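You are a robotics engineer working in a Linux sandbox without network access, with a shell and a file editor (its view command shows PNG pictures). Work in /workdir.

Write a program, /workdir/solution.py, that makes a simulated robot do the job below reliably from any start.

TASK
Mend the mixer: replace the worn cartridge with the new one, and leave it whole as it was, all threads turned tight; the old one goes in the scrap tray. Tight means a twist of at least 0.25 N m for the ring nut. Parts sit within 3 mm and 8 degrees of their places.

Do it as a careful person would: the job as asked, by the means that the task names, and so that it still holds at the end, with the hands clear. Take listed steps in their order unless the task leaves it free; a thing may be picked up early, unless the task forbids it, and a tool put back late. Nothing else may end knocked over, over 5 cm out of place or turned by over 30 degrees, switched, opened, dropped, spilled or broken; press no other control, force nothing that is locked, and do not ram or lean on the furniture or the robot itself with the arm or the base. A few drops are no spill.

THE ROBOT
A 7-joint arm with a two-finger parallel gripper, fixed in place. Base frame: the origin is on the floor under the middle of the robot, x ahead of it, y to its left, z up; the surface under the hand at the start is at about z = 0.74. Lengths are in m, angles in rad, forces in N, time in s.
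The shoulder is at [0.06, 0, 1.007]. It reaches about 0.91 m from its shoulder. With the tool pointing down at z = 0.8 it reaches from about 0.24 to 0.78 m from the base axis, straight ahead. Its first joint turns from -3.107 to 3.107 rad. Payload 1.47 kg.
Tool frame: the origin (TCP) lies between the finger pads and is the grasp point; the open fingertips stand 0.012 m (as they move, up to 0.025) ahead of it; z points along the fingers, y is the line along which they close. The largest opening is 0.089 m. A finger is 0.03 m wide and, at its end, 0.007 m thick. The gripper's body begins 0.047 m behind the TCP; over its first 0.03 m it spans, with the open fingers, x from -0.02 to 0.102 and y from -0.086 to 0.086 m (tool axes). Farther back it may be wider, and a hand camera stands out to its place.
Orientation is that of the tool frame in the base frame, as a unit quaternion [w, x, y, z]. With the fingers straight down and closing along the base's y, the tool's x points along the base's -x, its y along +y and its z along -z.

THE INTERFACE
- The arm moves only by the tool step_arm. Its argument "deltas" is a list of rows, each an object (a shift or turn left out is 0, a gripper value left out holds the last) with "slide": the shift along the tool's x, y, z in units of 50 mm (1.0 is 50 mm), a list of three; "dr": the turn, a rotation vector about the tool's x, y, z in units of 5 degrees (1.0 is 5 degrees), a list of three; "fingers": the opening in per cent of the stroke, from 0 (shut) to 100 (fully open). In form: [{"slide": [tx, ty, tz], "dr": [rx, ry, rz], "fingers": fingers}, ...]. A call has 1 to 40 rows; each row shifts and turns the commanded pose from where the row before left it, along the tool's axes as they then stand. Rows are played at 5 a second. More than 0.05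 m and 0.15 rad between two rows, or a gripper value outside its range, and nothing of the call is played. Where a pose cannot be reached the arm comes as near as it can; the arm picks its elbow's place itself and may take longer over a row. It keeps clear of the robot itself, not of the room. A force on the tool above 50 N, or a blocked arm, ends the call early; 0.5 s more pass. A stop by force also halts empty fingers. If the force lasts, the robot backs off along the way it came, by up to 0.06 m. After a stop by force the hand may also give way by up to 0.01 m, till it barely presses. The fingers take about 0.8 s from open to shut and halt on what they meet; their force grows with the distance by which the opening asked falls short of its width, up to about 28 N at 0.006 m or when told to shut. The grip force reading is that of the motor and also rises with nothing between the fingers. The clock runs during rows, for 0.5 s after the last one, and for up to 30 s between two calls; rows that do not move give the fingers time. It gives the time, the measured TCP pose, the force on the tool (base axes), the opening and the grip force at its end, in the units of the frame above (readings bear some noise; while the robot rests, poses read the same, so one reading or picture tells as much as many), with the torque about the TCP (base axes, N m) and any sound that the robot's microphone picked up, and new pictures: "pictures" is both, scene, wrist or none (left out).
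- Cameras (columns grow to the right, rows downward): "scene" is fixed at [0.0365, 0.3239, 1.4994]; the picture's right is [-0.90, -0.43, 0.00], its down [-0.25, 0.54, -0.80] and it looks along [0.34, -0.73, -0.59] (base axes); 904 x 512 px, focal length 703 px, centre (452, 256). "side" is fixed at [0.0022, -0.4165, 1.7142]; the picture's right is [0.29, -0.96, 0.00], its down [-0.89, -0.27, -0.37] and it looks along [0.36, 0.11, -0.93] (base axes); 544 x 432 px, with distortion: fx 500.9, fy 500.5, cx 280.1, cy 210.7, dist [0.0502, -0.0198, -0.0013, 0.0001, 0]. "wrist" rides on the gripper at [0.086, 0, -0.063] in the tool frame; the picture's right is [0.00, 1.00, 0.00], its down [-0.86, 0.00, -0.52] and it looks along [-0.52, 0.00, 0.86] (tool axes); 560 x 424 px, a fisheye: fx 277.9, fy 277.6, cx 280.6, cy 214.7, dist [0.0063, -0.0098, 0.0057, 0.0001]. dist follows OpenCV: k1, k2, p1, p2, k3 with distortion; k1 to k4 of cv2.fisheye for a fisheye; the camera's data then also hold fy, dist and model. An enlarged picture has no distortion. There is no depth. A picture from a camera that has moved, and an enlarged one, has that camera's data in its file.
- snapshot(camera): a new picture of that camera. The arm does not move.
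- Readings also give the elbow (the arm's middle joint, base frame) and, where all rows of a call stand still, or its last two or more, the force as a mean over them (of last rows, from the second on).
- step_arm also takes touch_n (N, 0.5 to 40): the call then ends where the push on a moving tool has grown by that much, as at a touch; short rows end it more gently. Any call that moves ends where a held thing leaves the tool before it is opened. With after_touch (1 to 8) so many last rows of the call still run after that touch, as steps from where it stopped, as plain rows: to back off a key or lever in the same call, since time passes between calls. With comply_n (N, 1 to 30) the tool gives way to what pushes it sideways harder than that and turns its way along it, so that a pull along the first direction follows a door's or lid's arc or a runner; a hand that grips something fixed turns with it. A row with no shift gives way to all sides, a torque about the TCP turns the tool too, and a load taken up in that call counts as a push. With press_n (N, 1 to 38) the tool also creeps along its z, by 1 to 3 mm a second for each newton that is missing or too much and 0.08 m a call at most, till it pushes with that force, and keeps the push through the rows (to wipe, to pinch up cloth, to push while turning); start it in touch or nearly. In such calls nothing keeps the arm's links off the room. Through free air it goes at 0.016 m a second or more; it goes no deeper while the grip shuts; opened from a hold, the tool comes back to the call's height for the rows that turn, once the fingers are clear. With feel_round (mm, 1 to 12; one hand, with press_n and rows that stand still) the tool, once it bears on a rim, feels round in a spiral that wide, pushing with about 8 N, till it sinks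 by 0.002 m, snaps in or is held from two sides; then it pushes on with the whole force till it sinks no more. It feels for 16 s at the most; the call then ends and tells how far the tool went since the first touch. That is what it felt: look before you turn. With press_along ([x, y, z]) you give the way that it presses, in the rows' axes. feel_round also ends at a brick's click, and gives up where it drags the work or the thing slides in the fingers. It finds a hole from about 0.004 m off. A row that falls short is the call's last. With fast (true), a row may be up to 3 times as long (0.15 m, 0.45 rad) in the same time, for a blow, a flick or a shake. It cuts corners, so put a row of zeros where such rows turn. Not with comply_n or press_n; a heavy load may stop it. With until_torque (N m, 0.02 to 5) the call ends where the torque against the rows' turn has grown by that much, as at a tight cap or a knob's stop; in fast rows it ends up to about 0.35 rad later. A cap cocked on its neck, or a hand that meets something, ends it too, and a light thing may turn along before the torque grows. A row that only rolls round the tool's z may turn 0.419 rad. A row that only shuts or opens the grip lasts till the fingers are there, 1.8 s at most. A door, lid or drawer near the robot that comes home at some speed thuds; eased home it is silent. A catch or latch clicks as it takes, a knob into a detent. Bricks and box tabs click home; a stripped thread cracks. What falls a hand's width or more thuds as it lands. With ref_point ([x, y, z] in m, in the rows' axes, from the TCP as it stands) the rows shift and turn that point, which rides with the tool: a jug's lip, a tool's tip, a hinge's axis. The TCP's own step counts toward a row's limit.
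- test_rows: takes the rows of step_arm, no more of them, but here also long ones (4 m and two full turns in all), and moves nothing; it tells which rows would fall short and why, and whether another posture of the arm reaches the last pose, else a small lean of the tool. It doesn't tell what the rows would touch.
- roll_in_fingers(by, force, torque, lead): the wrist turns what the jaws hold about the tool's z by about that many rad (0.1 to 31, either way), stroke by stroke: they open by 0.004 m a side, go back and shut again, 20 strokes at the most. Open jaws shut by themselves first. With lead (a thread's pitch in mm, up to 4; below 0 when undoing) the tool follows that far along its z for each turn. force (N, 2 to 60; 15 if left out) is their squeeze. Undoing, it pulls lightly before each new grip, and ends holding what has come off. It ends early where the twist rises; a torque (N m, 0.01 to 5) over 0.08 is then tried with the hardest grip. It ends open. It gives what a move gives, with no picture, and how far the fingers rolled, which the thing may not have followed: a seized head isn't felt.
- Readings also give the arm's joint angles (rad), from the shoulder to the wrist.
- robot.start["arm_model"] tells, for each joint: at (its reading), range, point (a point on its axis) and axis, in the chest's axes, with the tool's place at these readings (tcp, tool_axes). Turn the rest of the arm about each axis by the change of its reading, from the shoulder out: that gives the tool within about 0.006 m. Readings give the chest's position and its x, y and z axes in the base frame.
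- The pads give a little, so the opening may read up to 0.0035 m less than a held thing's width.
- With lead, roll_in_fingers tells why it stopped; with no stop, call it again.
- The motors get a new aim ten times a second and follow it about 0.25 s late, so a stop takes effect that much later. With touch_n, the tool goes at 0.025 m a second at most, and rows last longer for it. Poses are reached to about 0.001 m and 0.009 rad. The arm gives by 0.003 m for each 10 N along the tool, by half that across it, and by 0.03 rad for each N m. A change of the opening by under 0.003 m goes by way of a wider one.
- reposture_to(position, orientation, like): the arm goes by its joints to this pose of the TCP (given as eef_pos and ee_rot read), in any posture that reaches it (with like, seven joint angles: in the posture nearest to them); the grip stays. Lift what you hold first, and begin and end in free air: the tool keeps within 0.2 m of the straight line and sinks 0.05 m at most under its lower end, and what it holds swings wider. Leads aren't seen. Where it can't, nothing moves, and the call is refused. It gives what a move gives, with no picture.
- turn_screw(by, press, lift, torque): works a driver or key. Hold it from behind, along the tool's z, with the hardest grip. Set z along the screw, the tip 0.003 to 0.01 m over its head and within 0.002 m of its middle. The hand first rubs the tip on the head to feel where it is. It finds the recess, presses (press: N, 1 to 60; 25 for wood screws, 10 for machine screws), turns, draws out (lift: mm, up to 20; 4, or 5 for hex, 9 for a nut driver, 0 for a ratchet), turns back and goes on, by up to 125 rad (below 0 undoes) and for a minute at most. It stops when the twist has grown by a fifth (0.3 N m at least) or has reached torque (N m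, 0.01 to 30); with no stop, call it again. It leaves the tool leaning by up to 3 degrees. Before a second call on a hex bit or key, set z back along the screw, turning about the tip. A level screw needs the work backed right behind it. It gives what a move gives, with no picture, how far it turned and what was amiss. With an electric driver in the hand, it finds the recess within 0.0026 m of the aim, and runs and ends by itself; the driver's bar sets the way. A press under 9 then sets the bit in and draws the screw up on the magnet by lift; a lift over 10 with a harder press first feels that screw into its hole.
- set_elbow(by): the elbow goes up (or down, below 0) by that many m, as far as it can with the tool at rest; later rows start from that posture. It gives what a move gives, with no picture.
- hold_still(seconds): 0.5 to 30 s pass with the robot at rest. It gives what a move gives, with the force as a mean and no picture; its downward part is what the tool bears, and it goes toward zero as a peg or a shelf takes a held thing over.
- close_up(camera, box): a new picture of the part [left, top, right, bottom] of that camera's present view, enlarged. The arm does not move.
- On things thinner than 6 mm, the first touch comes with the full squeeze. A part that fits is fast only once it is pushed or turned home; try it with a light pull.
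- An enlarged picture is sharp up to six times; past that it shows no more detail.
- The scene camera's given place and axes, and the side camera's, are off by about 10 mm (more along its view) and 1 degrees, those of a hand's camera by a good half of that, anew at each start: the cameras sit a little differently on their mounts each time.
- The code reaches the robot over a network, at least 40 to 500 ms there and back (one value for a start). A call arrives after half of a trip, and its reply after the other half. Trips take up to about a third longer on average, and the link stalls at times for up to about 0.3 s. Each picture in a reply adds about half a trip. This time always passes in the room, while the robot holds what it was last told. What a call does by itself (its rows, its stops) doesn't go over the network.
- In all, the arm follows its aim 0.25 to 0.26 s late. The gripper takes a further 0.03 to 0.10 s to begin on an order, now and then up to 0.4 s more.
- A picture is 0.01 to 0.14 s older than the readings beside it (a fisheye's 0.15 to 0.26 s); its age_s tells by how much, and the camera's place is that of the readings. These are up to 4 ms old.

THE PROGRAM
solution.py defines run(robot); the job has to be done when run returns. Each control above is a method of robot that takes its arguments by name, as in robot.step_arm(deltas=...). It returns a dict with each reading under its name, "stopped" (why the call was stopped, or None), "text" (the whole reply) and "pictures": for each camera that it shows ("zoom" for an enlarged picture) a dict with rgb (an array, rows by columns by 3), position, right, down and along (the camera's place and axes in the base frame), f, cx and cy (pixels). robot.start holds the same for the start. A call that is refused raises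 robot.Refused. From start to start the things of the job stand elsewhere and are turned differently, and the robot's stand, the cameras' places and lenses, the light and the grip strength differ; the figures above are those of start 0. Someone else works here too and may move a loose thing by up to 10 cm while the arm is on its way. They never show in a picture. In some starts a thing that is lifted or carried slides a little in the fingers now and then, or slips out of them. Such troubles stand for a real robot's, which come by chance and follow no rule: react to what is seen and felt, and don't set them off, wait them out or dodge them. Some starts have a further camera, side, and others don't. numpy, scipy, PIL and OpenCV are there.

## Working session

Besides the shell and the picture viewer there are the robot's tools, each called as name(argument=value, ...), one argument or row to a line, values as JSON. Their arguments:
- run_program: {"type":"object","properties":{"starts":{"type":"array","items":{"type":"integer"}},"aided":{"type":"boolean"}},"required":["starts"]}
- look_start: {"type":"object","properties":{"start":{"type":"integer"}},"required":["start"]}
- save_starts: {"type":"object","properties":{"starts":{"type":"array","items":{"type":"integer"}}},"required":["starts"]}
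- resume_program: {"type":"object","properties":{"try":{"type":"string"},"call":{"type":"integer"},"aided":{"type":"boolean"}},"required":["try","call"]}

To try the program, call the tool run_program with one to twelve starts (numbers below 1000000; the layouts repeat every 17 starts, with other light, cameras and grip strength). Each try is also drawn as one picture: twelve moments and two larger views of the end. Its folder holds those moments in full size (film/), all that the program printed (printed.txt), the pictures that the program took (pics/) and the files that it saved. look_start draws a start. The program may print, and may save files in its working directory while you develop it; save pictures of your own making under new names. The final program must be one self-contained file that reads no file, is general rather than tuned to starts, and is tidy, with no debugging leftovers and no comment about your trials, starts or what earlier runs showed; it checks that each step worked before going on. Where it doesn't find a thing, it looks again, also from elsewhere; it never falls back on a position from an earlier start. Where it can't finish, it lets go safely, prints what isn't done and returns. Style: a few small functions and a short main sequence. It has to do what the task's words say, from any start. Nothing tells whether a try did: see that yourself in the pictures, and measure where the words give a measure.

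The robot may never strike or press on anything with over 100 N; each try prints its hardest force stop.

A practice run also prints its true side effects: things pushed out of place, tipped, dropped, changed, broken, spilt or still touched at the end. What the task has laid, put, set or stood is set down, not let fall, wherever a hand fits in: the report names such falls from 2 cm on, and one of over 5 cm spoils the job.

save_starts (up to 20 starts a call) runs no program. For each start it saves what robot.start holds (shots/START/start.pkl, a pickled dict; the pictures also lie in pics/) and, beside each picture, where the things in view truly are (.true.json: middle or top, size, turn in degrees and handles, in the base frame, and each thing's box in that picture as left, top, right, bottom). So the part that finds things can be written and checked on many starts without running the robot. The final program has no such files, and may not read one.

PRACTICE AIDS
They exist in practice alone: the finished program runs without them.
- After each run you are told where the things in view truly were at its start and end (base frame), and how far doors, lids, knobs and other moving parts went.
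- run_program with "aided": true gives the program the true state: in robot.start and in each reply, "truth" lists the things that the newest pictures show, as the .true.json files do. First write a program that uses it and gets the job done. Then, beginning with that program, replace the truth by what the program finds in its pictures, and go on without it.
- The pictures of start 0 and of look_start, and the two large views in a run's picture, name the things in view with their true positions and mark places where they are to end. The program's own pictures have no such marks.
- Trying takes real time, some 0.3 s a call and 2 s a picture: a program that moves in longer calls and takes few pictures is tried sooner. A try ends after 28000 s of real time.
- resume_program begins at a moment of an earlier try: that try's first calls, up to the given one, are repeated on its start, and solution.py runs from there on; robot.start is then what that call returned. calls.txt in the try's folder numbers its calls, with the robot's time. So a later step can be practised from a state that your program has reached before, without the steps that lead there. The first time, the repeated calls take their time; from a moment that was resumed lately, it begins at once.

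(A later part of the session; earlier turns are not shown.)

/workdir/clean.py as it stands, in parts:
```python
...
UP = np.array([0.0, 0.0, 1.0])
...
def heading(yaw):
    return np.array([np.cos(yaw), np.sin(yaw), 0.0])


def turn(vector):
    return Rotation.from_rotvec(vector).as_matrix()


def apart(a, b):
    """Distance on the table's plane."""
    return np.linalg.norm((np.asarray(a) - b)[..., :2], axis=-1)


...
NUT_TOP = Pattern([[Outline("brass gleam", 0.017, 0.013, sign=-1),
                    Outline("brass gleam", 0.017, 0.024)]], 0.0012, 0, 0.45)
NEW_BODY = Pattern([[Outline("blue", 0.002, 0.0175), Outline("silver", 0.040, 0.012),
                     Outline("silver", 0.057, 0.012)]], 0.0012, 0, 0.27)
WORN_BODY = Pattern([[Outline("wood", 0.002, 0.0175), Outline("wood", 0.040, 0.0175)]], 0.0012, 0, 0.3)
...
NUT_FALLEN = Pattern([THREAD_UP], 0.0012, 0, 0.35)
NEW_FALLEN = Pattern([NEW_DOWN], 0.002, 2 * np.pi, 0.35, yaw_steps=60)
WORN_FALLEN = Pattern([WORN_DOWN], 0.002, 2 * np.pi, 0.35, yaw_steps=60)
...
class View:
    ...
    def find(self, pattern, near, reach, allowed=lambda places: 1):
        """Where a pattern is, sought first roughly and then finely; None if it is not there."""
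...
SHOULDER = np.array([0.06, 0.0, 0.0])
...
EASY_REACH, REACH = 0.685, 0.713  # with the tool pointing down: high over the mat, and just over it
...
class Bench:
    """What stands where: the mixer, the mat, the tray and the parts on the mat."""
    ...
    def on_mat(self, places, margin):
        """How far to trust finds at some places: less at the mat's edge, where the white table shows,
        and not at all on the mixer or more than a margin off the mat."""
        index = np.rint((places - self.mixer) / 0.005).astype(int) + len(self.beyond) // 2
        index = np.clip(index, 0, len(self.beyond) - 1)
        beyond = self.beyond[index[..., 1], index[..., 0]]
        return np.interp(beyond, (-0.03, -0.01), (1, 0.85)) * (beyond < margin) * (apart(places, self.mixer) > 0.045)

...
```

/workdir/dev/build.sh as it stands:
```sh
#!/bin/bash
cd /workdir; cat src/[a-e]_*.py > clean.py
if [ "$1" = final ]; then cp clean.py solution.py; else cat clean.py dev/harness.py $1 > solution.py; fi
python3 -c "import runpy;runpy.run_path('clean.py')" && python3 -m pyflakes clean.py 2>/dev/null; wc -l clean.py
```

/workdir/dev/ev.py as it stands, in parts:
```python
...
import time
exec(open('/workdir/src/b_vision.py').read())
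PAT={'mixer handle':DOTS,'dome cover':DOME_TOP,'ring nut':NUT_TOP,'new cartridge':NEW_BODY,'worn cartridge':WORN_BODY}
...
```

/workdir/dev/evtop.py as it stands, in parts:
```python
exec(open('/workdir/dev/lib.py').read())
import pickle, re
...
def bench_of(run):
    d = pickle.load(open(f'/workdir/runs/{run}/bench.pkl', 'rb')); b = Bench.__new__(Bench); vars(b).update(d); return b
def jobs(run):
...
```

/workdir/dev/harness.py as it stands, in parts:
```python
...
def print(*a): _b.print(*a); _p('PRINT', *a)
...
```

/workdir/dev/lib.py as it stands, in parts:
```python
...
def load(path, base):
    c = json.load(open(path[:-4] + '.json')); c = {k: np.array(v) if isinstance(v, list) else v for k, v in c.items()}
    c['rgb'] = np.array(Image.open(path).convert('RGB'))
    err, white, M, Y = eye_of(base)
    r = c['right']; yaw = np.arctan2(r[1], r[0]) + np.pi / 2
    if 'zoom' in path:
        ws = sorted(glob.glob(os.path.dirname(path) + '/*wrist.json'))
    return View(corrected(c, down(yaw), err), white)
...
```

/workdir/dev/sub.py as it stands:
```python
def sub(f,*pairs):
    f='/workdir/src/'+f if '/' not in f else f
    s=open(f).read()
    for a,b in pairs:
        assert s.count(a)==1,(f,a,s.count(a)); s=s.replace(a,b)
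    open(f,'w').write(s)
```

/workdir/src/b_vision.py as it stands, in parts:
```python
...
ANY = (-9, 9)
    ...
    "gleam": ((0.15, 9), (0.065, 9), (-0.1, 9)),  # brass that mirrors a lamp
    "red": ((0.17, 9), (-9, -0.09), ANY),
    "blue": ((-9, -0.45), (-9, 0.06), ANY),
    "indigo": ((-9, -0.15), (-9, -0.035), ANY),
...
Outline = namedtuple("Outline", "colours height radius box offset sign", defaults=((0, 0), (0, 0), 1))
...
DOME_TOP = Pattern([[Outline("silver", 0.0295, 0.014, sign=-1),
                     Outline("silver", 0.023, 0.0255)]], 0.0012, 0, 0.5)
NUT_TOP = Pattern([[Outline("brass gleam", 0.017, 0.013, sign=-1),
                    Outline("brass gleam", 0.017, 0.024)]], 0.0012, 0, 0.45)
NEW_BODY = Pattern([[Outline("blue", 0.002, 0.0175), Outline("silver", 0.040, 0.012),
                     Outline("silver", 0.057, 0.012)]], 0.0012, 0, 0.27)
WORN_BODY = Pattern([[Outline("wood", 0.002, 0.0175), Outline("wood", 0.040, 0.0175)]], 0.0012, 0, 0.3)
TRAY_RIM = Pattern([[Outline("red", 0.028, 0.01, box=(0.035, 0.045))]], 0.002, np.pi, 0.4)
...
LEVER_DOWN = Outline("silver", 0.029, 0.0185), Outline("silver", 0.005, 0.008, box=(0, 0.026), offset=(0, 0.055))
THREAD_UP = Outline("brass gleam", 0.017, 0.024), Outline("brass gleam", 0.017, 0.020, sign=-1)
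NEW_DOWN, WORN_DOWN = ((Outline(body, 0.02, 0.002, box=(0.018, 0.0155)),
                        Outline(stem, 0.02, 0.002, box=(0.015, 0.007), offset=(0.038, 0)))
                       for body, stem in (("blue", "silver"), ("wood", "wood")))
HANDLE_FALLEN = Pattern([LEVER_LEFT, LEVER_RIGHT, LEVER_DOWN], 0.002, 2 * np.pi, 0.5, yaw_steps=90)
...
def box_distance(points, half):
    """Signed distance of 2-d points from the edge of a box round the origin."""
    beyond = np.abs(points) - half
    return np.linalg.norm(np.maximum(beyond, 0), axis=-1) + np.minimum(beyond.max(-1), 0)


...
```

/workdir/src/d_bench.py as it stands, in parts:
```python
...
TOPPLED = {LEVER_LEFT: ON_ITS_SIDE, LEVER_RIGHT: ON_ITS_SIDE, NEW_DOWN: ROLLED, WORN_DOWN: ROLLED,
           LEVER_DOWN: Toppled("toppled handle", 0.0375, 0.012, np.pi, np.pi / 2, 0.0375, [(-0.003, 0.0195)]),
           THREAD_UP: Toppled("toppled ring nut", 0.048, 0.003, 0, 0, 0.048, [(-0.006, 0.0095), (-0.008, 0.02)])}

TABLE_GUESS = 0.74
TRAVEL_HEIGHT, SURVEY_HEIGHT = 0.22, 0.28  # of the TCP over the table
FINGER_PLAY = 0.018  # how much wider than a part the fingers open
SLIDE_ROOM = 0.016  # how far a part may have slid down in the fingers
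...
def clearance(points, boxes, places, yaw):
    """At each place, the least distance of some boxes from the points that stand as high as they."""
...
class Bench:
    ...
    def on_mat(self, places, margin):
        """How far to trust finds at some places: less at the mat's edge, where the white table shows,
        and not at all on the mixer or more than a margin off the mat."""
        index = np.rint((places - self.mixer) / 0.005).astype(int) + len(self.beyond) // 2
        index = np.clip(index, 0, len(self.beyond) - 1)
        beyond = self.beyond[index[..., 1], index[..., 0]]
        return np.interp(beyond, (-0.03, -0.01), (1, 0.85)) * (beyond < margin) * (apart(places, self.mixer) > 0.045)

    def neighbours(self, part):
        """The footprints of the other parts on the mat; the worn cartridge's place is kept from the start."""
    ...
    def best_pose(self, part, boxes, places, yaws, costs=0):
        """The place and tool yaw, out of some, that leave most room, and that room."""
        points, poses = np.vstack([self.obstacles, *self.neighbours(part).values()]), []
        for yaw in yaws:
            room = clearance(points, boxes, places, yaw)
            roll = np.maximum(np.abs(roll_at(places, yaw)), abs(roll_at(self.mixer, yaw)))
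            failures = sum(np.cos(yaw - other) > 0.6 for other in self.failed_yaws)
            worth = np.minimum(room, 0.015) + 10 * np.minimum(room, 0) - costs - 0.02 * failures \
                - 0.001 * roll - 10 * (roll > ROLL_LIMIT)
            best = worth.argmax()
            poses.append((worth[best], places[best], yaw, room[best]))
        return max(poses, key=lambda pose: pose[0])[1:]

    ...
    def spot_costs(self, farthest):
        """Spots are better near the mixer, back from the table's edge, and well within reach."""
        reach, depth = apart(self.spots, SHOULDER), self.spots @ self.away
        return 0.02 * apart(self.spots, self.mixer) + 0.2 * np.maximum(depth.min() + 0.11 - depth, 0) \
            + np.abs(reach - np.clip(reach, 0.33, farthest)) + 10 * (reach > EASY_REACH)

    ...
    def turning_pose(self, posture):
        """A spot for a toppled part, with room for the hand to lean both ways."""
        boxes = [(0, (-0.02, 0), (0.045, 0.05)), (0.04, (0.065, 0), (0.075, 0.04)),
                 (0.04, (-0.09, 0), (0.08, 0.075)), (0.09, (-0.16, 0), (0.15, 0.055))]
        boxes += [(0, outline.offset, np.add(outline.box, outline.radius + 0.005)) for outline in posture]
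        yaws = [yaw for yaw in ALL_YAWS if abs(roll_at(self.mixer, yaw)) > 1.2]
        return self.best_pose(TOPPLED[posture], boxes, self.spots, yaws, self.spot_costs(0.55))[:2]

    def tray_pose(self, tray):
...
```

```bash
cd /workdir; ls runs | tail -30; grep -l "slipped" runs/*/printed.txt | wc -l; ls runs | wc -l; grep -h "slipped" runs/*/printed.txt | sort | uniq -c; for r in $(grep -l "slipped" runs/04*/printed.txt runs/05*/printed.txt); do d=$(dirname $r); echo "== $d"; grep -B1 "PRINT Setback: the .* slipped" $d/log.txt | grep "#" | cut -c1-150; done
```

```text
052_start11
052_start16
052_start2
052_start3
052_start7
052_start8
053_start204
053_start205
053_start208
053_start219
053_start241
053_start242
054_start242
054_start306
054_start307
054_start308
054_start309
054_start310
054_start311
054_start312
054_start313
054_start314
054_start315
054_start316
055_start10
055_start4
055_start7
056_start10
056_start4
056_start7
25
139
      1     raise Setback(f"the {part.name} slipped out of the fingers")
      1 <run_path>.Setback: the new cartridge slipped out of the fingers
      1 LAY FAILED the worn cartridge slipped out of the fingers
      2 Setback: the dome slipped out of the fingers
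     11 Setback: the handle slipped out of the fingers
      8 Setback: the new cartridge slipped out of the fingers
      4 Setback: the ring nut slipped out of the fingers
      2 Setback: the toppled handle slipped out of the fingers
      1 Setback: the worn cartridge slipped out of the fingers
== runs/045_start3
  #59 step  t104 [0.2099, 0.5425, 0.8594] y-0.4 F [0.4, -0.1, 0.1] T -0.02 o 0.0 j 1.393 0.068  stopped in row 9: the held thing left the tool; the co
== runs/051_start7
  #139 step pick_from_mat>visit>turn_over>travel t240 [0.3466, -0.2949, 0.9582] y87.2 F [0.4, -0.1, -1.4] T 0.01 o 0.0 j -0.726 -0.182 -0.07 2.26 -0.0
  #219 step pick_from_mat>visit>turn_over>pick_from_mat>lift t375 [0.3681, -0.2483, 0.9069] y91.1 F [0.8, 0.6, 1.6] T -0.01 o 0.0002 j -1.005 -0.18 0.
== runs/052_start3
  #491 step pick_from_mat>lift t1058 [0.2162, 0.5008, 0.8741] y11.7 F [-0.1, 0.5, 0.3] T 0.01 o 0.0 j -0.213 1.005  stopped in row 10: the held thing 
== runs/053_start208
  #58 step pick_from_mixer>lift t95 [0.3648, 0.4839, 0.9596] y-0.2 F [0.1, -0.5, -0.1] T -0.02 o 0.0 j -0.061 0.997  stopped in row 5: the held thing 
== runs/053_start241
  #180 step insert>travel t385 [0.4707, 0.5288, 0.9545] y90.5 F [-0.2, 0.2, 1.2] T 0.0 o 0.0003 j -0.197 -0.728 thud stopped in row 10: the held thing
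== runs/054_start242
  #372 step pick_from_mat>lift t635 [0.2144, 0.4954, 0.8325] y-0.2 F [0.6, 0.9, 1.3] T -0.03 o 0.0001 j 0.094 1.306  stopped in row 7: the held thing 
== runs/054_start308
  #55 step pick_from_mixer>lift t93 [0.4315, -0.2633, 0.9597] y-89.8 F [0.3, -0.7, -0.3] T 0.0 o 0.0001 j -0.26 0.962 thud stopped in row 6: the held 
  #325 step scrap>pick_from_mixer>lift t644 [0.4357, -0.265, 0.951] y-89.7 F [-0.2, 0.2, 0.7] T 0.02 o 0.0003 j -0.176 0.955  stopped in row 7: the he
== runs/054_start310
  #231 step pick_from_mat>lift t425 [0.3253, 0.3431, 0.9604] y0.0 F [0.0, 0.9, 0.5] T 0.0 o 0.0002 j 0.016 0.909 thud stopped in row 16: the held thin
== runs/054_start313
  #132 step pick_from_mixer>lift t257 [0.4357, -0.3638, 0.8796] y82.0 F [-0.1, 0.0, 0.7] T 0.02 o 0.0249 j 0.405 -2.101  
== runs/054_start314
  #59 step pick_from_mixer>lift t102 [0.4147, 0.5351, 0.9598] y-0.9 F [-0.4, 0.5, -0.2] T -0.01 o 0.0 j -0.18 0.948  stopped in row 5: the held thing 
== runs/054_start316
  #58 step park>travel t100 [0.3143, 0.3985, 0.9602] y22.6 F [0.5, 0.2, 0.4] T 0.01 o 0.0 j 0.084 0.611 thud stopped in row 14: the held thing left th
  #174 step park>travel t347 [0.2567, 0.4843, 0.9599] y-0.1 F [-0.7, -0.5, 0.1] T 0.01 o 0.0 j -0.342 1.134 thud stopped in row 14: the held thing lef
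== runs/055_start10
== runs/055_start4
  #85 step park>travel t149 [0.3622, 0.4884, 0.9582] y45.4 F [0.4, 0.4, 0.3] T 0.02 o 0.0002 j 0.005 0.222 thud stopped in row 12: the held thing left
  #203 step park>travel t339 [0.3656, 0.4866, 0.955] y34.2 F [-0.7, -0.3, 0.3] T 0.0 o 0.0002 j 0.429 0.52 thud stopped in row 13: the held thing left
== runs/055_start7
  #84 step pick_from_mat>lift t148 [0.302, -0.3356, 0.9452] y-134.1 F [-0.3, -0.5, 1.7] T -0.03 o 0.0 j -0.419 1.461  stopped in row 11: the held thin
  #180 step park>set_down t332 [0.2738, -0.4246, 0.809] y0.1 F [0.0, -0.1, 0.2] T -0.01 o 0.0 j -0.375 -1.222 thud stopped in row 15: the held thing l
== runs/056_start7
```

```bash
cd /workdir; for r in 055_start10 055_start4 055_start7 056_start10 056_start4 056_start7; do echo "== $r"; grep -E "^(PRINT|FIND .* (fallen|ring nut|worn))" runs/$r/log.txt | grep -v none | cut -c1-140 | head -40; done; ls dev
```

```text
== 055_start10
== 055_start4
PRINT LAID ([0.365, 0.365, 0.777], 136.0, 0)
PRINT Setback: the new cartridge slipped out of the fingers
FIND 146 fallen new reach 0.250 0.64 [0.4069 0.3281 0.7398] 
FIND 150 fallen new reach 0.110 0.72 [0.4099 0.3316 0.7398] 
PRINT TURNED ([0.346, 0.384, 0.777], 131.0, 0)
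PRINT Setback: the new cartridge slipped out of the fingers
FIND 265 fallen new reach 0.250 0.50 [0.3869 0.2621 0.7398] 
FIND 269 fallen new reach 0.110 0.62 [0.3954 0.2679 0.7398] 
FIND 272 fallen new reach 0.110 0.63 [0.3949 0.2676 0.7398] 
PRINT TURNED ([0.345, 0.386, 0.777], 147.0, 0)
PRINT NEW True ([0.451, 0.377, 0.777], -135.0, 0)
PRINT TURNED ([0.418, 0.299, 0.748], 170.0, 180)
== 055_start7
PRINT LAID ([0.302, -0.335, 0.777], -133.0, 0)
PRINT Setback: the new cartridge slipped out of the fingers
PRINT Setback: the new cartridge was not found
PRINT Setback: the fingers met something on their way to the new cartridge
PRINT NEW False ([0.309, -0.34, 0.778], -132.0, 16)
PRINT Setback: the dome slipped out of the fingers
== 056_start10
PRINT TURNED ([0.386, 0.318, 0.748], -32.0, 180)
PRINT LAID ([0.386, 0.318, 0.748], -32.0, 180)
FIND 172 ring nut reach 0.250 0.46 [0.3888 0.3249 0.7397] err 7.5
FIND 191 ring nut reach 0.250 0.52 [0.3828 0.3251 0.7397] err 7.7
PRINT Setback: the ring nut was not found
FIND 223 ring nut reach 0.250 0.52 [0.3827 0.3252 0.7397] err 7.9
FIND 242 ring nut reach 0.250 0.53 [0.383  0.3249 0.7397] err 7.5
FIND 261 ring nut reach 0.250 0.52 [0.3828 0.3245 0.7397] err 7.2
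PRINT Setback: the ring nut was not found
FIND 283 ring nut reach 0.250 0.49 [0.3894 0.3249 0.7397] err 7.7
FIND 302 ring nut reach 0.250 0.50 [0.3827 0.3251 0.7397] err 7.8
FIND 321 ring nut reach 0.250 0.51 [0.383  0.3251 0.7397] err 7.7
FIND 325 ring nut reach 0.110 0.51 [0.3878 0.3165 0.7397] err 2.3
PRINT Setback: the ring nut was not found
PRINT NUT False ([0.386, 0.318, 0.748], -32.0, 180)
PRINT LAID ([0.398, 0.314, 0.774], 168.0, 55)
FIND 365 worn cartridge reach 0.250 0.49 [0.4566 0.5121 0.7397] err 206.6
FIND 378 worn cartridge reach 0.250 0.49 [0.4563 0.5121 0.7397] err 206.5
PRINT Setback: the worn cartridge was not found
FIND 396 worn cartridge reach 0.250 0.30 [0.4545 0.4565 0.7397] err 153.3
FIND 405 worn cartridge reach 0.250 0.31 [0.3789 0.3252 0.7397] err 22.1
FIND 409 worn cartridge reach 0.110 0.32 [0.3761 0.3206 0.7397] err 22.9
FIND 413 worn cartridge reach 0.015 0.34 [0.386  0.3185 0.7397] err 12.8
PRINT Setback: the worn cartridge is not between the fingers as it should be
FIND 423 worn cartridge reach 0.110 0.36 [0.4001 0.3168 0.7397] err 1.9
FIND 426 worn cartridge reach 0.110 0.30 [0.3966 0.3185 0.7397] err 5.6
FIND 430 worn cartridge reach 0.015 0.33 [0.3936 0.32   0.7397] err 8.9
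PRINT Setback: the worn cartridge is not between the fingers as it should be
PRINT WORN False ([0.404, 0.319, 0.773], 133.0, 66)
PRINT LAID ([0.305, 0.283, 0.758], 0.0, 90)
FIND 520 fallen new reach 0.250 0.60 [0.301  0.2564 0.7397] 
FIND 524 fallen new reach 0.110 0.64 [0.3055 0.2651 0.7397] 
FIND 529 fallen new reach 0.110 0.65 [0.304  0.2681 0.7397] 
PRINT TURNED ([0.305, 0.247, 0.777], -101.0, 0)
PRINT NEW True ([0.324, 0.515, 0.777], 0.0, 0)
== 056_start4
PRINT TURNED ([0.317, 0.335, 0.748], 39.0, 180)
PRINT LAID ([0.317, 0.335, 0.748], 39.0, 180)
FIND 175 ring nut reach 0.250 0.61 [0.317  0.3359 0.74  ] err 0.9
FIND 179 ring nut reach 0.110 0.46 [0.3184 0.3346 0.74  ] err 1.5
PRINT Setback: the ring nut is no longer where it was
FIND 188 ring nut reach 0.110 0.48 [0.3184 0.3344 0.74  ] err 1.5
PRINT Setback: the ring nut is no longer where it was
FIND 202 ring nut reach 0.250 0.61 [0.3172 0.3361 0.74  ] err 1.1
FIND 206 ring nut reach 0.110 0.48 [0.3185 0.3346 0.74  ] err 1.6
PRINT Setback: the ring nut is no longer where it was
PRINT NUT False ([0.317, 0.335, 0.748], 39.0, 180)
PRINT LAID ([0.298, 0.388, 0.757], -134.0, 90)
FIND 246 worn cartridge reach 0.250 0.33 [0.4042 0.4529 0.74  ] err 124.5
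FIND 252 worn cartridge reach 0.250 0.33 [0.4042 0.4529 0.74  ] err 124.5
PRINT Setback: the worn cartridge was not found
FIND 269 worn cartridge reach 0.250 0.33 [0.4043 0.4525 0.74  ] err 124.3
FIND 275 worn cartridge reach 0.250 0.34 [0.4042 0.4526 0.74  ] err 124.3
FIND 281 worn cartridge reach 0.250 0.33 [0.4043 0.4525 0.74  ] err 124.3
PRINT Setback: the worn cartridge was not found
FIND 299 worn cartridge reach 0.250 0.34 [0.4043 0.4525 0.74  ] err 124.3
FIND 305 worn cartridge reach 0.250 0.32 [0.4045 0.4525 0.74  ] err 124.5
FIND 311 worn cartridge reach 0.250 0.32 [0.4043 0.452  0.74  ] err 124.1
PRINT Setback: the worn cartridge was not found
PRINT WORN False ([0.298, 0.388, 0.757], -134.0, 90)
PRINT LAID ([0.505, 0.3, 0.758], -113.0, 90)
FIND 401 fallen new reach 0.250 0.64 [0.5239 0.2859 0.74  ] 
FIND 405 fallen new reach 0.110 0.71 [0.5174 0.2939 0.74  ] 
FIND 410 fallen new reach 0.110 0.72 [0.5244 0.2909 0.74  ] 
FIND 415 fallen new reach 0.110 0.71 [0.5171 0.2942 0.74  ] 
PRINT Setback: the new cartridge was not found
FIND 480 fallen new reach 0.250 0.64 [0.5236 0.2859 0.74  ] 
FIND 484 fallen new reach 0.110 0.71 [0.5164 0.2932 0.74  ] 
FIND 487 fallen new reach 0.110 0.72 [0.5174 0.2939 0.74  ] 
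PRINT Setback: the hand did not get to [0.526 0.29  0.816]
FIND 574 fallen new reach 0.250 0.62 [0.5161 0.2899 0.74  ] 
FIND 578 fallen new reach 0.110 0.74 [0.5096 0.2977 0.74  ] 
FIND 581 fallen new reach 0.110 0.74 [0.5101 0.2982 0.74  ] 
PRINT Setback: the hand did not get to [0.526 0.29  0.816]
PRINT NEW False ([0.534, 0.285, 0.757], 60.0, 90)
== 056_start7
PRINT TURNED ([0.544, -0.288, 0.748], -104.0, 180)
PRINT LAID ([0.544, -0.288, 0.748], -104.0, 180)
PRINT Setback: the ring nut was not found
PRINT Setback: the ring nut was not found
FIND 434 fallen nut reach 0.260 0.38 [ 0.5441 -0.2893  0.7398] 
FIND 438 fallen nut reach 0.110 0.42 [ 0.5444 -0.2883  0.7398] 
PRINT TURNED ([0.303, -0.278, 0.764], 135.0, 90)
PRINT Setback: the toppled ring nut is not between the fingers as it should be
PRINT NUT False ([0.304, -0.269, 0.764], 133.0, 90)
PRINT LAY FAILED the worn cartridge slipped out of the fingers
FIND 506 worn cartridge reach 0.110 0.39 [ 0.4635 -0.3259  0.7398] err 49.3
FIND 511 worn cartridge reach 0.110 0.36 [ 0.5174 -0.291   0.7398] err 18.1
FIND 516 worn cartridge reach 0.110 0.32 [ 0.5096 -0.3058  0.7398] err 1.3
PRINT Setback: the worn cartridge was not found
FIND 534 worn cartridge reach 0.260 0.42 [ 0.4648 -0.4074  0.7398] err 109.7
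FIND 547 worn cartridge reach 0.260 0.42 [ 0.4652 -0.4074  0.7398] err 109.5
FIND 560 worn cartridge reach 0.260 0.44 [ 0.4646 -0.4074  0.7398] err 109.8
PRINT Setback: the worn cartridge was not found
FIND 585 worn cartridge reach 0.260 0.43 [ 0.4649 -0.4072  0.7398] err 109.5
FIND 598 worn cartridge reach 0.260 0.43 [ 0.4649 -0.4072  0.7398] err 109.5
FIND 611 worn cartridge reach 0.260 0.41 [ 0.5168 -0.2941  0.7398] err 15.1
FIND 615 worn cartridge reach 0.110 0.34 [ 0.5095 -0.306   0.7398] err 1.1
PRINT Setback: the worn cartridge was not found
PRINT WORN False ([0.509, -0.307, 0.758], 160.0, 90)
PRINT LAY FAILED the hand did not get to [ 0.545 -0.325  0.86 ]
PRINT NEW True ([0.343, -0.465, 0.777], 135.0, 0)
aided.py
base.py
build.sh
col.py
col2.py
ctx.sh
ev.py
evtop.py
fix.json
geo.py
harness.py
lib.py
mont.py
picof.py
pics.py
resume.py
rl.sh
sub.py
sum.py
t1.py
t2.py
t3.py
t4.py
turnmap.py
vis0.py
x_centre.py
x_drop.py
x_lay.py
x_look.py
x_meas.py
x_push.py
x_resid.py
x_right.py
x_right2.py
x_slip.py
x_tip.py
```

```bash
cd /workdir; cat > /tmp/e1.py <<'EOF'
exec(open('/workdir/dev/sub.py').read())
sub('b_vision.py',
 ('''    "red": ((0.17, 9), (-9, -0.09), ANY),
''','''    "warm": ((0.25, 9), (-0.16, 9), ANY),  # brass or brown, in any light
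    "red": ((0.17, 9), (-9, -0.09), ANY),
'''),
 ('''Outline("silver", 0.023, 0.0255)]], 0.0012, 0, 0.5)''','''Outline("silver", 0.023, 0.0255)]], 0.0012, 0, 0.42)'''),
 ('''Outline("brass gleam", 0.017, 0.024)]], 0.0012, 0, 0.45)''','''Outline("brass gleam", 0.017, 0.024)]], 0.0012, 0, 0.6)'''),
 ('''Outline("wood", 0.040, 0.0175)]], 0.0012, 0, 0.3)''','''Outline("wood", 0.040, 0.0175)]], 0.0012, 0, 0.42)'''),
 ('''THREAD_UP = Outline("brass gleam", 0.017, 0.024), Outline("brass gleam", 0.017, 0.020, sign=-1)''',
  '''THREAD_UP = Outline("warm", 0.017, 0.024), Outline("warm", 0.003, 0.013, sign=-1)'''),
 ('''("wood", "wood")))''','''("warm", "warm")))'''),
)
sub('d_bench.py',
 ('''(-0.008, 0.02)])}''','''(0.02, 0.02)])}'''),
 ('''        beyond = self.beyond[index[..., 1], index[..., 0]]
        return np.interp(beyond, (-0.03, -0.01), (1, 0.85)) * (beyond < margin) * (apart(places, self.mixer) > 0.045)
''','''        beyond = self.beyond[index[..., 1], index[..., 0]]
        off_board = box_distance(((places - self.mixer) @ turn(self.yaw * UP))[..., :2], BOARD_HALF) > 0
        return np.interp(beyond, (-0.03, -0.01), (1, 0.85)) * (beyond < margin) * off_board
'''),
 ('''TABLE_GUESS = 0.74
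''','''TABLE_GUESS = 0.74
BOARD_HALF = 0.05  # the mixer stands on a square board
'''),
)
EOF
python3 /tmp/e1.py; dev/build.sh; cat dev/picof.py; cat dev/mont.py; grep -n "PIC" runs/056_start4/log.txt | head -3 | cut -c1-1500; ls runs/056_start4 runs/056_start4/pics | head -40
```

```text
1101 clean.py
import sys,glob,re
def picof(run,n):
    """file of the picture taken in harness call n"""
    L=[l for l in open(f'/workdir/runs/{run}/log.txt') if l.startswith('PIC')]
    k=[int(re.search(r'"n": (\d+)',l).group(1)) for l in L].index(int(n))
    fs=[f for f in sorted(glob.glob(f'/workdir/runs/{run}/pics/*.png')) if '/000_' not in f]
    return fs[k] if len(fs)==len(L) else (len(fs),len(L))
if __name__=='__main__': print(*[picof(sys.argv[1],n) for n in sys.argv[2:]])
import sys, cv2, numpy as np
def mont(files,out='/workdir/m.png',n=3,h=None):
    ims=[cv2.imread(f) if isinstance(f,str) else f for f in files]
    H=h or max(i.shape[0] for i in ims)
    ims=[cv2.resize(i,(int(i.shape[1]*H/i.shape[0]),H),interpolation=cv2.INTER_CUBIC if H>i.shape[0] else cv2.INTER_AREA) for i in ims]
    for f,i in zip(files,ims):
        if isinstance(f,str): cv2.putText(i,f.split('/')[-1][:-4],(5,18),0,0.6,(0,0,255),2)
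    rows=[np.hstack(ims[i:i+n]) for i in range(0,len(ims),n)]
    W=max(r.shape[1] for r in rows)
    cv2.imwrite(out,np.vstack([np.pad(r,((0,0),(0,W-r.shape[1]),(0,0))) for r in rows]))
if __name__=='__main__':
    mont(sys.argv[3:],n=int(sys.argv[1]),h=int(sys.argv[2]))
6:PIC {"tag": "survey>survey>find_mixer", "n": 3, "truth": {"new cartridge": {"name": "new cartridge", "centre": [0.241, 0.375, 0.777], "size": [0.035, 0.035, 0.075], "yaw": -15.0, "tilt": 0, "foot_top_z": [0.74, 0.815], "n": 3}, "dome cover": {"name": "dome cover", "centre": [0.365, 0.485, 0.843], "size": [0.055, 0.055, 0.029], "yaw": 0.0, "tilt": 0, "foot_top_z": [0.828, 0.857], "n": 3}, "mixer handle": {"name": "mixer handle", "centre": [0.401, 0.485, 0.878], "size": [0.11, 0.038, 0.035], "yaw": 0.0, "tilt": 0, "foot_top_z": [0.86, 0.895], "n": 3}, "scrap": {"name": "scrap", "top": [0.554, 0.442, 0.744], "size": [0.084, 0.104], "yaw": -178.0, "n": 3}, "tap leaflet": {"name": "tap leaflet", "centre": [0.376, 0.714, 0.873], "size": [0.42, 0.193, 0.265], "yaw": -5.0, "tilt": 0, "foot_top_z": [0.74, 1.005], "n": 3}, "scrap tray": {"name": "scrap tray", "centre": [0.554, 0.442, 0.754], "size": [0.09, 0.11, 0.028], "yaw": -178.0, "tilt": 0, "foot_top_z": [0.74, 0.768], "n": 3}}}
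9:PIC {"tag": "survey>survey>find_mixer", "n": 5, "truth": {"new cartridge": {"name": "new cartridge", "centre": [0.241, 0.375, 0.777], "size": [0.035, 0.035, 0.075], "yaw": -15.0, "tilt": 0, "foot_top_z": [0.74, 0.815], "n": 5}, "dome cover": {"name": "dome cover", "centre": [0.365, 0.485, 0.843], "size": [0.055, 0.055, 0.029], "yaw": 0.0, "tilt": 0, "foot_top_z": [0.828, 0.857], "n": 5}, "mixer handle": {"name": "mixer handle", "centre": [0.401, 0.485, 0.878], "size": [0.11, 0.038, 0.035], "yaw": 0.0, "tilt": 0, "foot_top_z": [0.86, 0.895], "n": 5}, "scrap": {"name": "scrap", "top": [0.554, 0.442, 0.744], "size": [0.084, 0.104], "yaw": -178.0, "n": 5}, "tap leaflet": {"name": "tap leaflet", "centre": [0.376, 0.714, 0.873], "size": [0.42, 0.193, 0.265], "yaw": -5.0, "tilt": 0, "foot_top_z": [0.74, 1.005], "n": 5}, "scrap tray": {"name": "scrap tray", "centre": [0.554, 0.442, 0.754], "size": [0.09, 0.11, 0.028], "yaw": -178.0, "tilt": 0, "foot_top_z": [0.74, 0.768], "n": 5}}}
13:PIC {"tag": "survey>survey", "n": 8, "truth": {"new cartridge": {"name": "new cartridge", "centre": [0.241, 0.375, 0.777], "size": [0.035, 0.035, 0.075], "yaw": -15.0, "tilt": 0, "foot_top_z": [0.74, 0.815], "n": 8}, "dome cover": {"name": "dome cover", "centre": [0.365, 0.485, 0.843], "size": [0.055, 0.055, 0.029], "yaw": 0.0, "tilt": 0, "foot_top_z": [0.828, 0.857], "n": 8}, "mixer handle": {"name": "mixer handle", "centre": [0.401, 0.485, 0.878], "size": [0.11, 0.038, 0.035], "yaw": 0.0, "tilt": 0, "foot_top_z": [0.86, 0.895], "n": 8}, "scrap": {"name": "scrap", "top": [0.554, 0.442, 0.744], "size": [0.084, 0.104], "yaw": -178.0, "n": 8}, "tap leaflet": {"name": "tap leaflet", "centre": [0.376, 0.714, 0.873], "size": [0.42, 0.193, 0.265], "yaw": -5.0, "tilt": 0, "foot_top_z": [0.74, 1.005], "n":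 8}, "scrap tray": {"name": "scrap tray", "centre": [0.554, 0.442, 0.754], "size": [0.09, 0.11, 0.028], "yaw": -178.0, "tilt": 0, "foot_top_z": [0.74, 0.768], "n": 8}}}
runs/056_start4:
bench.pkl
calls.txt
film
film.png
log.txt
pics
printed.txt
solution.py

runs/056_start4/pics:
000_scene.json
000_scene.png
000_side.json
000_side.png
000_wrist.json
000_wrist.png
003_wrist.json
003_wrist.png
006_zoom.json
006_zoom.png
010_zoom.json
010_zoom.png
012_wrist.json
012_wrist.png
016_zoom.json
016_zoom.png
018_wrist.json
018_wrist.png
022_zoom.json
022_zoom.png
024_wrist.json
024_wrist.png
028_zoom.json
028_zoom.png
030_wrist.json
030_wrist.png
033_zoom.json
033_zoom.png
037_zoom.json
```

```bash
cd /workdir; cat > dev/evfall.py <<'EOF'
import sys, pickle, re
exec(open('/workdir/dev/lib.py').read())
from concurrent.futures import ProcessPoolExecutor
def bench_of(run):
    d = pickle.load(open(f'/workdir/runs/{run}/bench.pkl', 'rb')); b = Bench.__new__(Bench); b.__dict__.update(d); return b
def pics(run):
    L = [json.loads(l[4:]) for l in open(f'/workdir/runs/{run}/log.txt') if l.startswith('PIC')]
    fs = [f for f in sorted(glob.glob(f'/workdir/runs/{run}/pics/*.png')) if '/000_' not in f]
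    assert len(fs) == len(L), (len(fs), len(L))
    return list(zip(L, fs))
PAT = {'ring nut': (NUT_TOP, NUT_FALLEN), 'worn cartridge': (WORN_BODY, WORN_FALLEN), 'new cartridge': (NEW_BODY, NEW_FALLEN)}
for ps in PAT.values():
    for p in ps: p.least_score = 0.15
def one(a):
    run, name, info, f = a
    b = bench_of(run); v = load(f, run); t = info['truth'][name]; c = np.array(t['centre']); out = ''
    for p in PAT[name]:
        if 'zoom' in f: x = v.find(p, np.array([*c[:2], b.mixer[2]]), 0.11, lambda q: b.on_mat(q, 0.1))
        else:
            low, high = b.spots.min(0), b.spots.max(0)
            x = v.find(p, (low + high) / 2, (high - low).max() / 2 + 0.03, lambda q: b.on_mat(q, 0.03))
        out += '  none      ' if not x else '  %.2f e%5.1f' % (x.score, apart(x.place, c) * 1000)
    return f"{info['n']} {f[-13:-4]} {info['tag'][-25:]:25s} tilt {t['tilt']} seen {t['n'] == info['n']:d} {out}"
if __name__ == '__main__':
    run, name, lo, hi = sys.argv[1], sys.argv[2], int(sys.argv[3]), int(sys.argv[4])
    jobs = [(run, name, i, f) for i, f in pics(run) if lo <= i['n'] <= hi]
    with ProcessPoolExecutor(4) as ex: print(*ex.map(one, jobs), sep='\n')
EOF
nproc; for a in "056_start10 165 215" "056_start4 165 210" "056_start7 395 440"; do set -- $a; echo $a; python3 dev/evfall.py $1 'ring nut' $2 $3; done
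```

```text
2
056_start10 165 215
165 /198_zoom pick_from_mat>visit       tilt 180 seen 1   0.20 e  2.5  0.84 e  0.7
168 202_wrist pick_from_mat>visit>scan  tilt 180 seen 1   0.43 e  1.7  0.36 e  2.6
172 206_wrist pick_from_mat>visit>scan  tilt 180 seen 1   0.46 e  7.5  0.50 e  4.9
176 /210_zoom pick_from_mat>visit       tilt 180 seen 1   0.29 e  2.4  0.85 e  0.5
179 213_wrist pick_from_mat>visit>scan  tilt 180 seen 1   0.42 e  1.4  0.34 e  2.6
183 218_wrist pick_from_mat>visit>scan  tilt 180 seen 1   0.43 e  7.8  0.50 e  4.8
187 222_wrist pick_from_mat>visit>scan  tilt 180 seen 1   0.37 e  8.7  0.45 e  5.6
191 226_wrist pick_from_mat>visit>scan  tilt 180 seen 1   0.52 e  7.7  0.49 e  3.8
195 /231_zoom pick_from_mat>visit       tilt 180 seen 1   0.20 e  2.4  0.85 e  0.7
211 248_wrist >pick_from_mat>visit>scan tilt 180 seen 1   0.44 e  1.6  0.37 e  2.7
215 252_wrist >pick_from_mat>visit>scan tilt 180 seen 1   0.42 e  7.7  0.49 e  4.9
056_start4 165 210
169 /201_zoom pick_from_mat>visit       tilt 180 seen 1   0.15 e  1.8  0.81 e  0.7
175 207_wrist pick_from_mat>visit>scan  tilt 180 seen 1   0.61 e  0.9  0.56 e  3.3
179 /211_zoom pick_from_mat>visit       tilt 180 seen 1   0.45 e  1.4  0.79 e  1.1
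183 /216_zoom pick_from_mat             tilt 180 seen 1   0.17 e  7.4  0.78 e  0.8
188 /221_zoom pick_from_mat>visit       tilt 180 seen 1   0.46 e  1.6  0.79 e  1.2
192 /225_zoom pick_from_mat             tilt 180 seen 1   none        0.78 e  0.7
197 /231_zoom pick_from_mat>visit       tilt 180 seen 1   0.41 e  1.4  0.79 e  1.1
202 236_wrist pick_from_mat>visit>scan  tilt 180 seen 1   0.61 e  1.1  0.55 e  3.0
206 /240_zoom pick_from_mat>visit       tilt 180 seen 1   0.47 e  1.6  0.79 e  1.0
210 /244_zoom pick_from_mat             tilt 180 seen 1   0.18 e  7.1  0.78 e  0.7
056_start7 395 440
396 441_wrist >pick_from_mat>visit>scan tilt 180 seen 1   0.18 e  1.7  0.66 e  2.9
401 446_wrist >pick_from_mat>visit>scan tilt 180 seen 1   none        none      
406 451_wrist >pick_from_mat>visit>scan tilt 180 seen 1   none        0.55 e  0.9
411 456_wrist >pick_from_mat>visit>scan tilt 180 seen 1   none        0.64 e  1.9
416 461_wrist >pick_from_mat>visit>scan tilt 180 seen 1   none        0.63 e  4.0
421 467_wrist >pick_from_mat>visit>scan tilt 180 seen 1   none        0.62 e  4.8
426 472_wrist isit>turn_over>visit>scan tilt 180 seen 1   none        0.55 e  7.0
430 476_wrist isit>turn_over>visit>scan tilt 180 seen 1   none        0.61 e  5.0
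434 480_wrist isit>turn_over>visit>scan tilt 180 seen 1   0.36 e  2.2  0.73 e  0.2
438 /484_zoom mat>visit>turn_over>visit tilt 180 seen 1   none        0.79 e  1.1
440 /486_zoom _from_mat>visit>turn_over tilt 180 seen 1   0.24 e  0.8  0.87 e  0.9
```

```bash
cd /workdir; for a in "056_start10 360 430" "056_start4 240 275" "056_start7 500 560"; do set -- $a; echo $a; python3 dev/evfall.py $1 'worn cartridge' $2 $3; done
```

```text
056_start10 360 430
360 406_wrist >pick_from_mat>visit>scan tilt 55 seen 1   0.30 e 21.6  0.30 e157.2
365 411_wrist >pick_from_mat>visit>scan tilt 55 seen 1   0.22 e209.4  0.49 e 15.9
369 /415_zoom scrap>pick_from_mat>visit tilt 55 seen 1   none        0.22 e118.9
374 420_wrist >pick_from_mat>visit>scan tilt 55 seen 1   0.30 e 21.9  0.29 e157.2
378 424_wrist >pick_from_mat>visit>scan tilt 55 seen 1   0.21 e209.0  0.49 e 16.5
382 /428_zoom scrap>pick_from_mat>visit tilt 55 seen 1   none        0.22 e118.8
396 443_wrist >pick_from_mat>visit>scan tilt 55 seen 1   0.29 e 21.6  0.30 e157.2
400 /447_zoom mixer>pick_from_mat>visit tilt 55 seen 1   0.16 e 17.6  0.26 e 23.7
405 452_wrist >pick_from_mat>visit>scan tilt 55 seen 1   0.31 e 22.1  0.30 e157.2
409 /457_zoom mixer>pick_from_mat>visit tilt 55 seen 1   0.33 e 22.9  0.38 e 21.5
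413 /461_zoom _from_mixer>pick_from_mat tilt 55 seen 1   0.34 e 12.8  0.45 e 17.6
423 /471_zoom scrap>pick_from_mat>visit tilt 55 seen 1   0.36 e  1.8  0.35 e 21.0
426 /474_zoom scrap>pick_from_mat>visit tilt 55 seen 1   0.31 e  5.6  0.30 e 21.2
430 /478_zoom scrap>pick_from_mat       tilt 55 seen 1   0.33 e  8.9  0.29 e 23.8
056_start4 240 275
240 /277_zoom scrap>pick_from_mat>visit tilt 90 seen 1   0.25 e 23.3  0.49 e 17.0
246 284_wrist >pick_from_mat>visit>scan tilt 90 seen 1   0.28 e 18.6  0.48 e 17.7
249 /287_zoom scrap>pick_from_mat>visit tilt 90 seen 1   0.17 e 15.9  0.47 e 17.3
252 290_wrist >pick_from_mat>visit>scan tilt 90 seen 1   0.28 e 18.3  0.49 e 17.4
255 /293_zoom scrap>pick_from_mat>visit tilt 90 seen 1   0.17 e 26.7  0.47 e 17.3
269 308_wrist >pick_from_mat>visit>scan tilt 90 seen 1   0.28 e 18.5  0.49 e 17.6
272 /311_zoom mixer>pick_from_mat>visit tilt 90 seen 1   0.17 e 26.7  0.47 e 17.0
275 314_wrist >pick_from_mat>visit>scan tilt 90 seen 1   0.28 e 17.8  0.49 e 17.6
056_start7 500 560
506 /556_zoom scrap>pick_from_mat>visit tilt 90 seen 1   0.30 e 16.0  0.52 e 17.0
511 /561_zoom scrap>pick_from_mat>visit tilt 90 seen 1   0.36 e 18.1  0.54 e 15.8
516 /566_zoom scrap>pick_from_mat>visit tilt 90 seen 1   0.33 e  1.3  0.53 e 15.2
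530 581_wrist >pick_from_mat>visit>scan tilt 90 seen 1   0.21 e 17.4  0.51 e 18.5
534 585_wrist >pick_from_mat>visit>scan tilt 90 seen 1   0.41 e 15.1  0.51 e 17.8
538 /589_zoom mixer>pick_from_mat>visit tilt 90 seen 1   0.27 e 17.3  0.52 e 17.1
543 594_wrist >pick_from_mat>visit>scan tilt 90 seen 1   0.21 e 17.8  0.51 e 18.7
547 598_wrist >pick_from_mat>visit>scan tilt 90 seen 1   0.41 e 15.1  0.51 e 18.1
551 /603_zoom mixer>pick_from_mat>visit tilt 90 seen 1   0.26 e 17.5  0.52 e 17.1
556 608_wrist >pick_from_mat>visit>scan tilt 90 seen 1   0.22 e 17.7  0.51 e 19.0
560 612_wrist >pick_from_mat>visit>scan tilt 90 seen 1   0.41 e 15.1  0.52 e 17.8
```

```bash
cd /workdir; cat > /tmp/e2.py <<'EOF'
exec(open('/workdir/dev/sub.py').read())
sub('d_bench.py',
 ('''        for yaw in yaws:
            room = clearance(points, boxes, places, yaw)''','''        for yaw, cost in zip(yaws, np.broadcast_to(costs, (len(yaws), len(places)))):
            room = clearance(points, boxes, places, yaw)'''),
 ('''np.minimum(room, 0) - costs - 0.02''','''np.minimum(room, 0) - cost - 0.02'''),
 ('''        return self.best_pose(TOPPLED[posture], boxes, self.spots, yaws, self.spot_costs(0.55))[:2]
''','''        too_far = np.array([apart(self.spots - 0.2 * heading(yaw), SHOULDER) > EASY_REACH for yaw in yaws])
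        return self.best_pose(TOPPLED[posture], boxes, self.spots, yaws, self.spot_costs(0.55) + too_far)[:2]
'''),
)
EOF
python3 /tmp/e2.py; dev/build.sh dev/x_lay.py
```

```text
1102 clean.py
```

run_program(
  starts=[4,7,10,12],
  aided=true,
)

```text
start 4: the program ran to its end; ended at 1216 s after 750 calls; force stops 0; side effects: none; picture: runs/057_start4/film.png
truly, at the start (base frame, m): new cartridge middle [0.241, 0.375, 0.777], turned -15.0 degrees; dome cover middle [0.365, 0.485, 0.843], turned 0.0 degrees; mixer handle middle [0.401, 0.485, 0.878], turned 0.0 degrees; scrap top [0.554, 0.442, 0.744], turned -178.0 degrees; carrier handle middle [0.127, 0.315, 0.828], turned 0.0 degrees
truly, at the end (base frame, m): new cartridge middle [0.466, 0.395, 0.777], turned 135.0 degrees; ring nut middle [0.266, 0.312, 0.764], turned 109.0 degrees; dome cover middle [0.216, 0.495, 0.754], turned 0.0 degrees; mixer handle middle [0.415, 0.335, 0.758], turned -53.0 degrees; worn cartridge middle [0.345, 0.393, 0.757], turned -99.0 degrees; scrap top [0.554, 0.442, 0.744], turned -178.0 degrees; scrap tray middle [0.554, 0.442, 0.754], turned -178.0 degrees; tap leaflet middle [0.376, 0.714, 0.873], turned -5.0 degrees; carrier handle middle [0.127, 0.315, 0.828], turned 0.0 degrees; pink hood middle [0.105, 0.405, 0.763], turned 0.0 degrees; yellow hood middle [0.105, 0.485, 0.763], turned 0.0 degrees; green hood middle [0.105, 0.57, 0.763], turned 0.0 degrees; vent insert middle [0.057, 0.315, 0.749], turned 0.0 degrees
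TURNED ([0.285, 0.315, 0.764], 112.0, 90)
LAID ([0.285, 0.315, 0.764], 112.0, 90)
Setback: the ring nut was not found
Setback: the ring nut was not found
Setback: the ring nut was not found
NUT False ([0.285, 0.315, 0.764], 112.0, 90)
LAID ([0.325, 0.334, 0.757], 41.0, 102)
Setback: the toppled cartridge did not come to stand
Setback: the toppled cartridge did not come to stand
Setback: the toppled cartridge did not come to stand
WORN False ([0.554, 0.451, 0.968], -109.0, 53)
Setback: the fingers met something on their way to the new cartridge
LAID ([0.316, 0.328, 0.758], 112.0, 90)
TURNED ([0.271, 0.393, 0.777], -106.0, 0)
NEW True ([0.466, 0.395, 0.777], 135.0, 0)

start 7: the program ran to its end; ended at 1150 s after 723 calls; force stops 0; side effects: none; picture: runs/057_start7/film.png
truly, at the start (base frame, m): new cartridge middle [0.3, -0.529, 0.777], turned -108.0 degrees; dome cover middle [0.435, -0.365, 0.843], turned -90.0 degrees; mixer handle middle [0.435, -0.401, 0.878], turned -90.0 degrees; scrap top [0.476, -0.497, 0.744], turned -154.0 degrees; carrier handle middle [0.265, -0.127, 0.828], turned -90.0 degrees; pink hood middle [0.355, -0.105, 0.763], turned -90.0 degrees; yellow hood middle [0.435, -0.105, 0.763], turned -90.0 degrees; green collar middle [0.36, 0.01, 0.749], turned -90.0 degrees; green hood middle [0.52, -0.105, 0.763], turned -90.0 degrees; vent insert middle [0.265, -0.057, 0.749], turned -90.0 degrees; vent insert middle [0.265, 0.009, 0.749], turned -90.0 degrees; pink collar middle [0.36, 0.095, 0.749], turned -90.0 degrees; vent insert middle [0.265, 0.075, 0.749], turned -90.0 degrees; bottle carrier middle [0.482, 0.095, 0.753], turned -90.0 degrees
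truly, at the end (base frame, m): new cartridge middle [0.346, -0.466, 0.777], turned 135.0 degrees; ring nut middle [0.315, -0.266, 0.761], turned 162.0 degrees; dome cover middle [0.326, -0.376, 0.754], turned -157.0 degrees; mixer handle middle [0.351, -0.261, 0.758], turned -53.0 degrees; worn cartridge middle [0.53, -0.369, 0.758], turned 11.0 degrees; scrap top [0.476, -0.497, 0.744], turned -154.0 degrees; scrap tray middle [0.476, -0.497, 0.754], turned -154.0 degrees; carrier handle middle [0.265, -0.127, 0.828], turned -90.0 degrees; tap leaflet middle [0.689, -0.37, 0.873], turned -95.0 degrees; pink hood middle [0.355, -0.105, 0.763], turned -90.0 degrees; yellow hood middle [0.435, -0.105, 0.763], turned -90.0 degrees; green hood middle [0.52, -0.105, 0.763], turned -90.0 degrees; vent insert middle [0.265, -0.057, 0.749], turned -90.0 degrees
TURNED ([0.544, -0.285, 0.748], -102.0, 180)
LAID ([0.544, -0.285, 0.748], -102.0, 180)
TURNED ([0.3, -0.278, 0.764], 135.0, 90)
TURNED ([0.315, -0.266, 0.761], 162.0, 39)
Setback: the ring nut was not found
Setback: the fingers met something on their way to the toppled ring nut
Setback: the ring nut is no longer where it was
NUT False ([0.315, -0.266, 0.761], 162.0, 39)
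LAY FAILED the worn cartridge slipped out of the fingers
Setback: the worn cartridge was not found
Setback: the worn cartridge was not found
Setback: the worn cartridge was not found
WORN False ([0.53, -0.369, 0.758], 11.0, 90)
LAY FAILED the hand did not get to [ 0.545 -0.325  0.86 ]
NEW True ([0.346, -0.466, 0.777], 135.0, 0)

start 10: the program ran to its end; ended at 1416 s after 779 calls; force stops 0; side effects: none; picture: runs/057_start10/film.png
truly, at the start (base frame, m): new cartridge middle [0.427, 0.409, 0.777], turned 142.0 degrees; dome cover middle [0.415, 0.485, 0.843], turned 0.0 degrees; mixer handle middle [0.451, 0.485, 0.878], turned 0.0 degrees; scrap top [0.594, 0.471, 0.744], turned 122.0 degrees
truly, at the end (base frame, m): new cartridge middle [0.324, 0.515, 0.777], turned -90.0 degrees; ring nut middle [0.306, 0.256, 0.764], turned 65.0 degrees; dome cover middle [0.495, 0.355, 0.754], turned -22.0 degrees; mixer handle middle [0.318, 0.388, 0.758], turned 23.0 degrees; worn cartridge middle [0.581, 0.453, 0.781], turned 11.0 degrees; scrap top [0.594, 0.471, 0.744], turned 122.0 degrees; yellow hood middle [0.155, 0.485, 0.763], turned 0.0 degrees; green hood middle [0.155, 0.57, 0.763], turned 0.0 degrees; pink hood middle [0.155, 0.405, 0.763], turned 0.0 degrees; carrier handle middle [0.177, 0.315, 0.828], turned 0.0 degrees; scrap tray middle [0.594, 0.471, 0.754], turned 122.0 degrees; tap leaflet middle [0.429, 0.799, 0.873], turned -1.0 degrees; vent insert middle [0.107, 0.315, 0.749], turned 0.0 degrees; green collar middle [0.04, 0.41, 0.749], turned 0.0 degrees; vent insert middle [0.041, 0.315, 0.749], turned 0.0 degrees; bottle carrier middle [-0.045, 0.533, 0.753], turned 0.0 degrees
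TURNED ([0.347, 0.338, 0.764], 67.0, 90)
LAID ([0.347, 0.338, 0.764], 67.0, 90)
Setback: the ring nut was not found
Setback: the ring nut was not found
Setback: the ring nut was not found
NUT False ([0.347, 0.338, 0.764], 67.0, 90)
Setback: the worn cartridge slipped out of the fingers
LAID ([0.401, 0.326, 0.758], 33.0, 90)
TURNED ([0.343, 0.333, 0.777], -57.0, 0)
WORN True ([0.581, 0.453, 0.781], 11.0, 0)
LAID ([0.378, 0.32, 0.758], -112.0, 90)
TURNED ([0.359, 0.324, 0.777], 167.0, 0)
NEW True ([0.324, 0.515, 0.777], -90.0, 0)

start 12: the program ran to its end; ended at 1523 s after 892 calls; force stops 0; side effects: mx new on the floor; picture: runs/057_start12/film.png
truly, at the start (base frame, m): new cartridge middle [0.246, -0.373, 0.777], turned -174.0 degrees; dome cover middle [0.435, -0.315, 0.843], turned -90.0 degrees; mixer handle middle [0.435, -0.351, 0.878], turned -90.0 degrees; scrap top [0.409, -0.454, 0.744], turned 90.0 degrees
truly, at the end (base frame, m): new cartridge middle [0.009, -0.552, 0.018], turned -63.0 degrees; ring nut middle [0.485, -0.225, 0.748], turned -124.0 degrees; dome cover middle [0.486, -0.156, 0.754], turned -90.0 degrees; mixer handle middle [0.348, -0.212, 0.758], turned 22.0 degrees; worn cartridge middle [0.246, -0.491, 0.757], turned 90.0 degrees; scrap top [0.41, -0.454, 0.744], turned 90.0 degrees; tap leaflet middle [0.654, -0.336, 0.873], turned -94.0 degrees; scrap tray middle [0.41, -0.454, 0.754], turned 90.0 degrees; green hood middle [0.52, -0.055, 0.763], turned -90.0 degrees; yellow hood middle [0.435, -0.055, 0.763], turned -90.0 degrees; carrier handle middle [0.265, -0.077, 0.828], turned -90.0 degrees; pink hood middle [0.355, -0.055, 0.763], turned -90.0 degrees
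TURNED ([0.231, -0.504, 0.748], -29.0, 180)
LAID ([0.231, -0.504, 0.748], -29.0, 180)
TURNED ([0.217, -0.299, 0.764], -67.0, 90)
TURNED ([0.194, -0.302, 0.748], -146.0, 0)
Setback: the ring nut was not found
Setback: the ring nut is no longer where it was
NUT True ([0.485, -0.225, 0.748], -124.0, 0)
LAID ([0.244, -0.493, 0.758], 90.0, 90)
Setback: [ 0.652 -0.466  0.74 ] is out of reach
Setback: the worn cartridge was not found
Setback: the worn cartridge was not found
WORN False ([0.244, -0.493, 0.758], 90.0, 90)
LAID ([0.009, -0.552, 0.018], -63.0, 90)
Setback: the new cartridge was not found
Setback: the new cartridge was not found
Setback: the new cartridge was not found
NEW False ([0.009, -0.552, 0.018], -63.0, 90)
```

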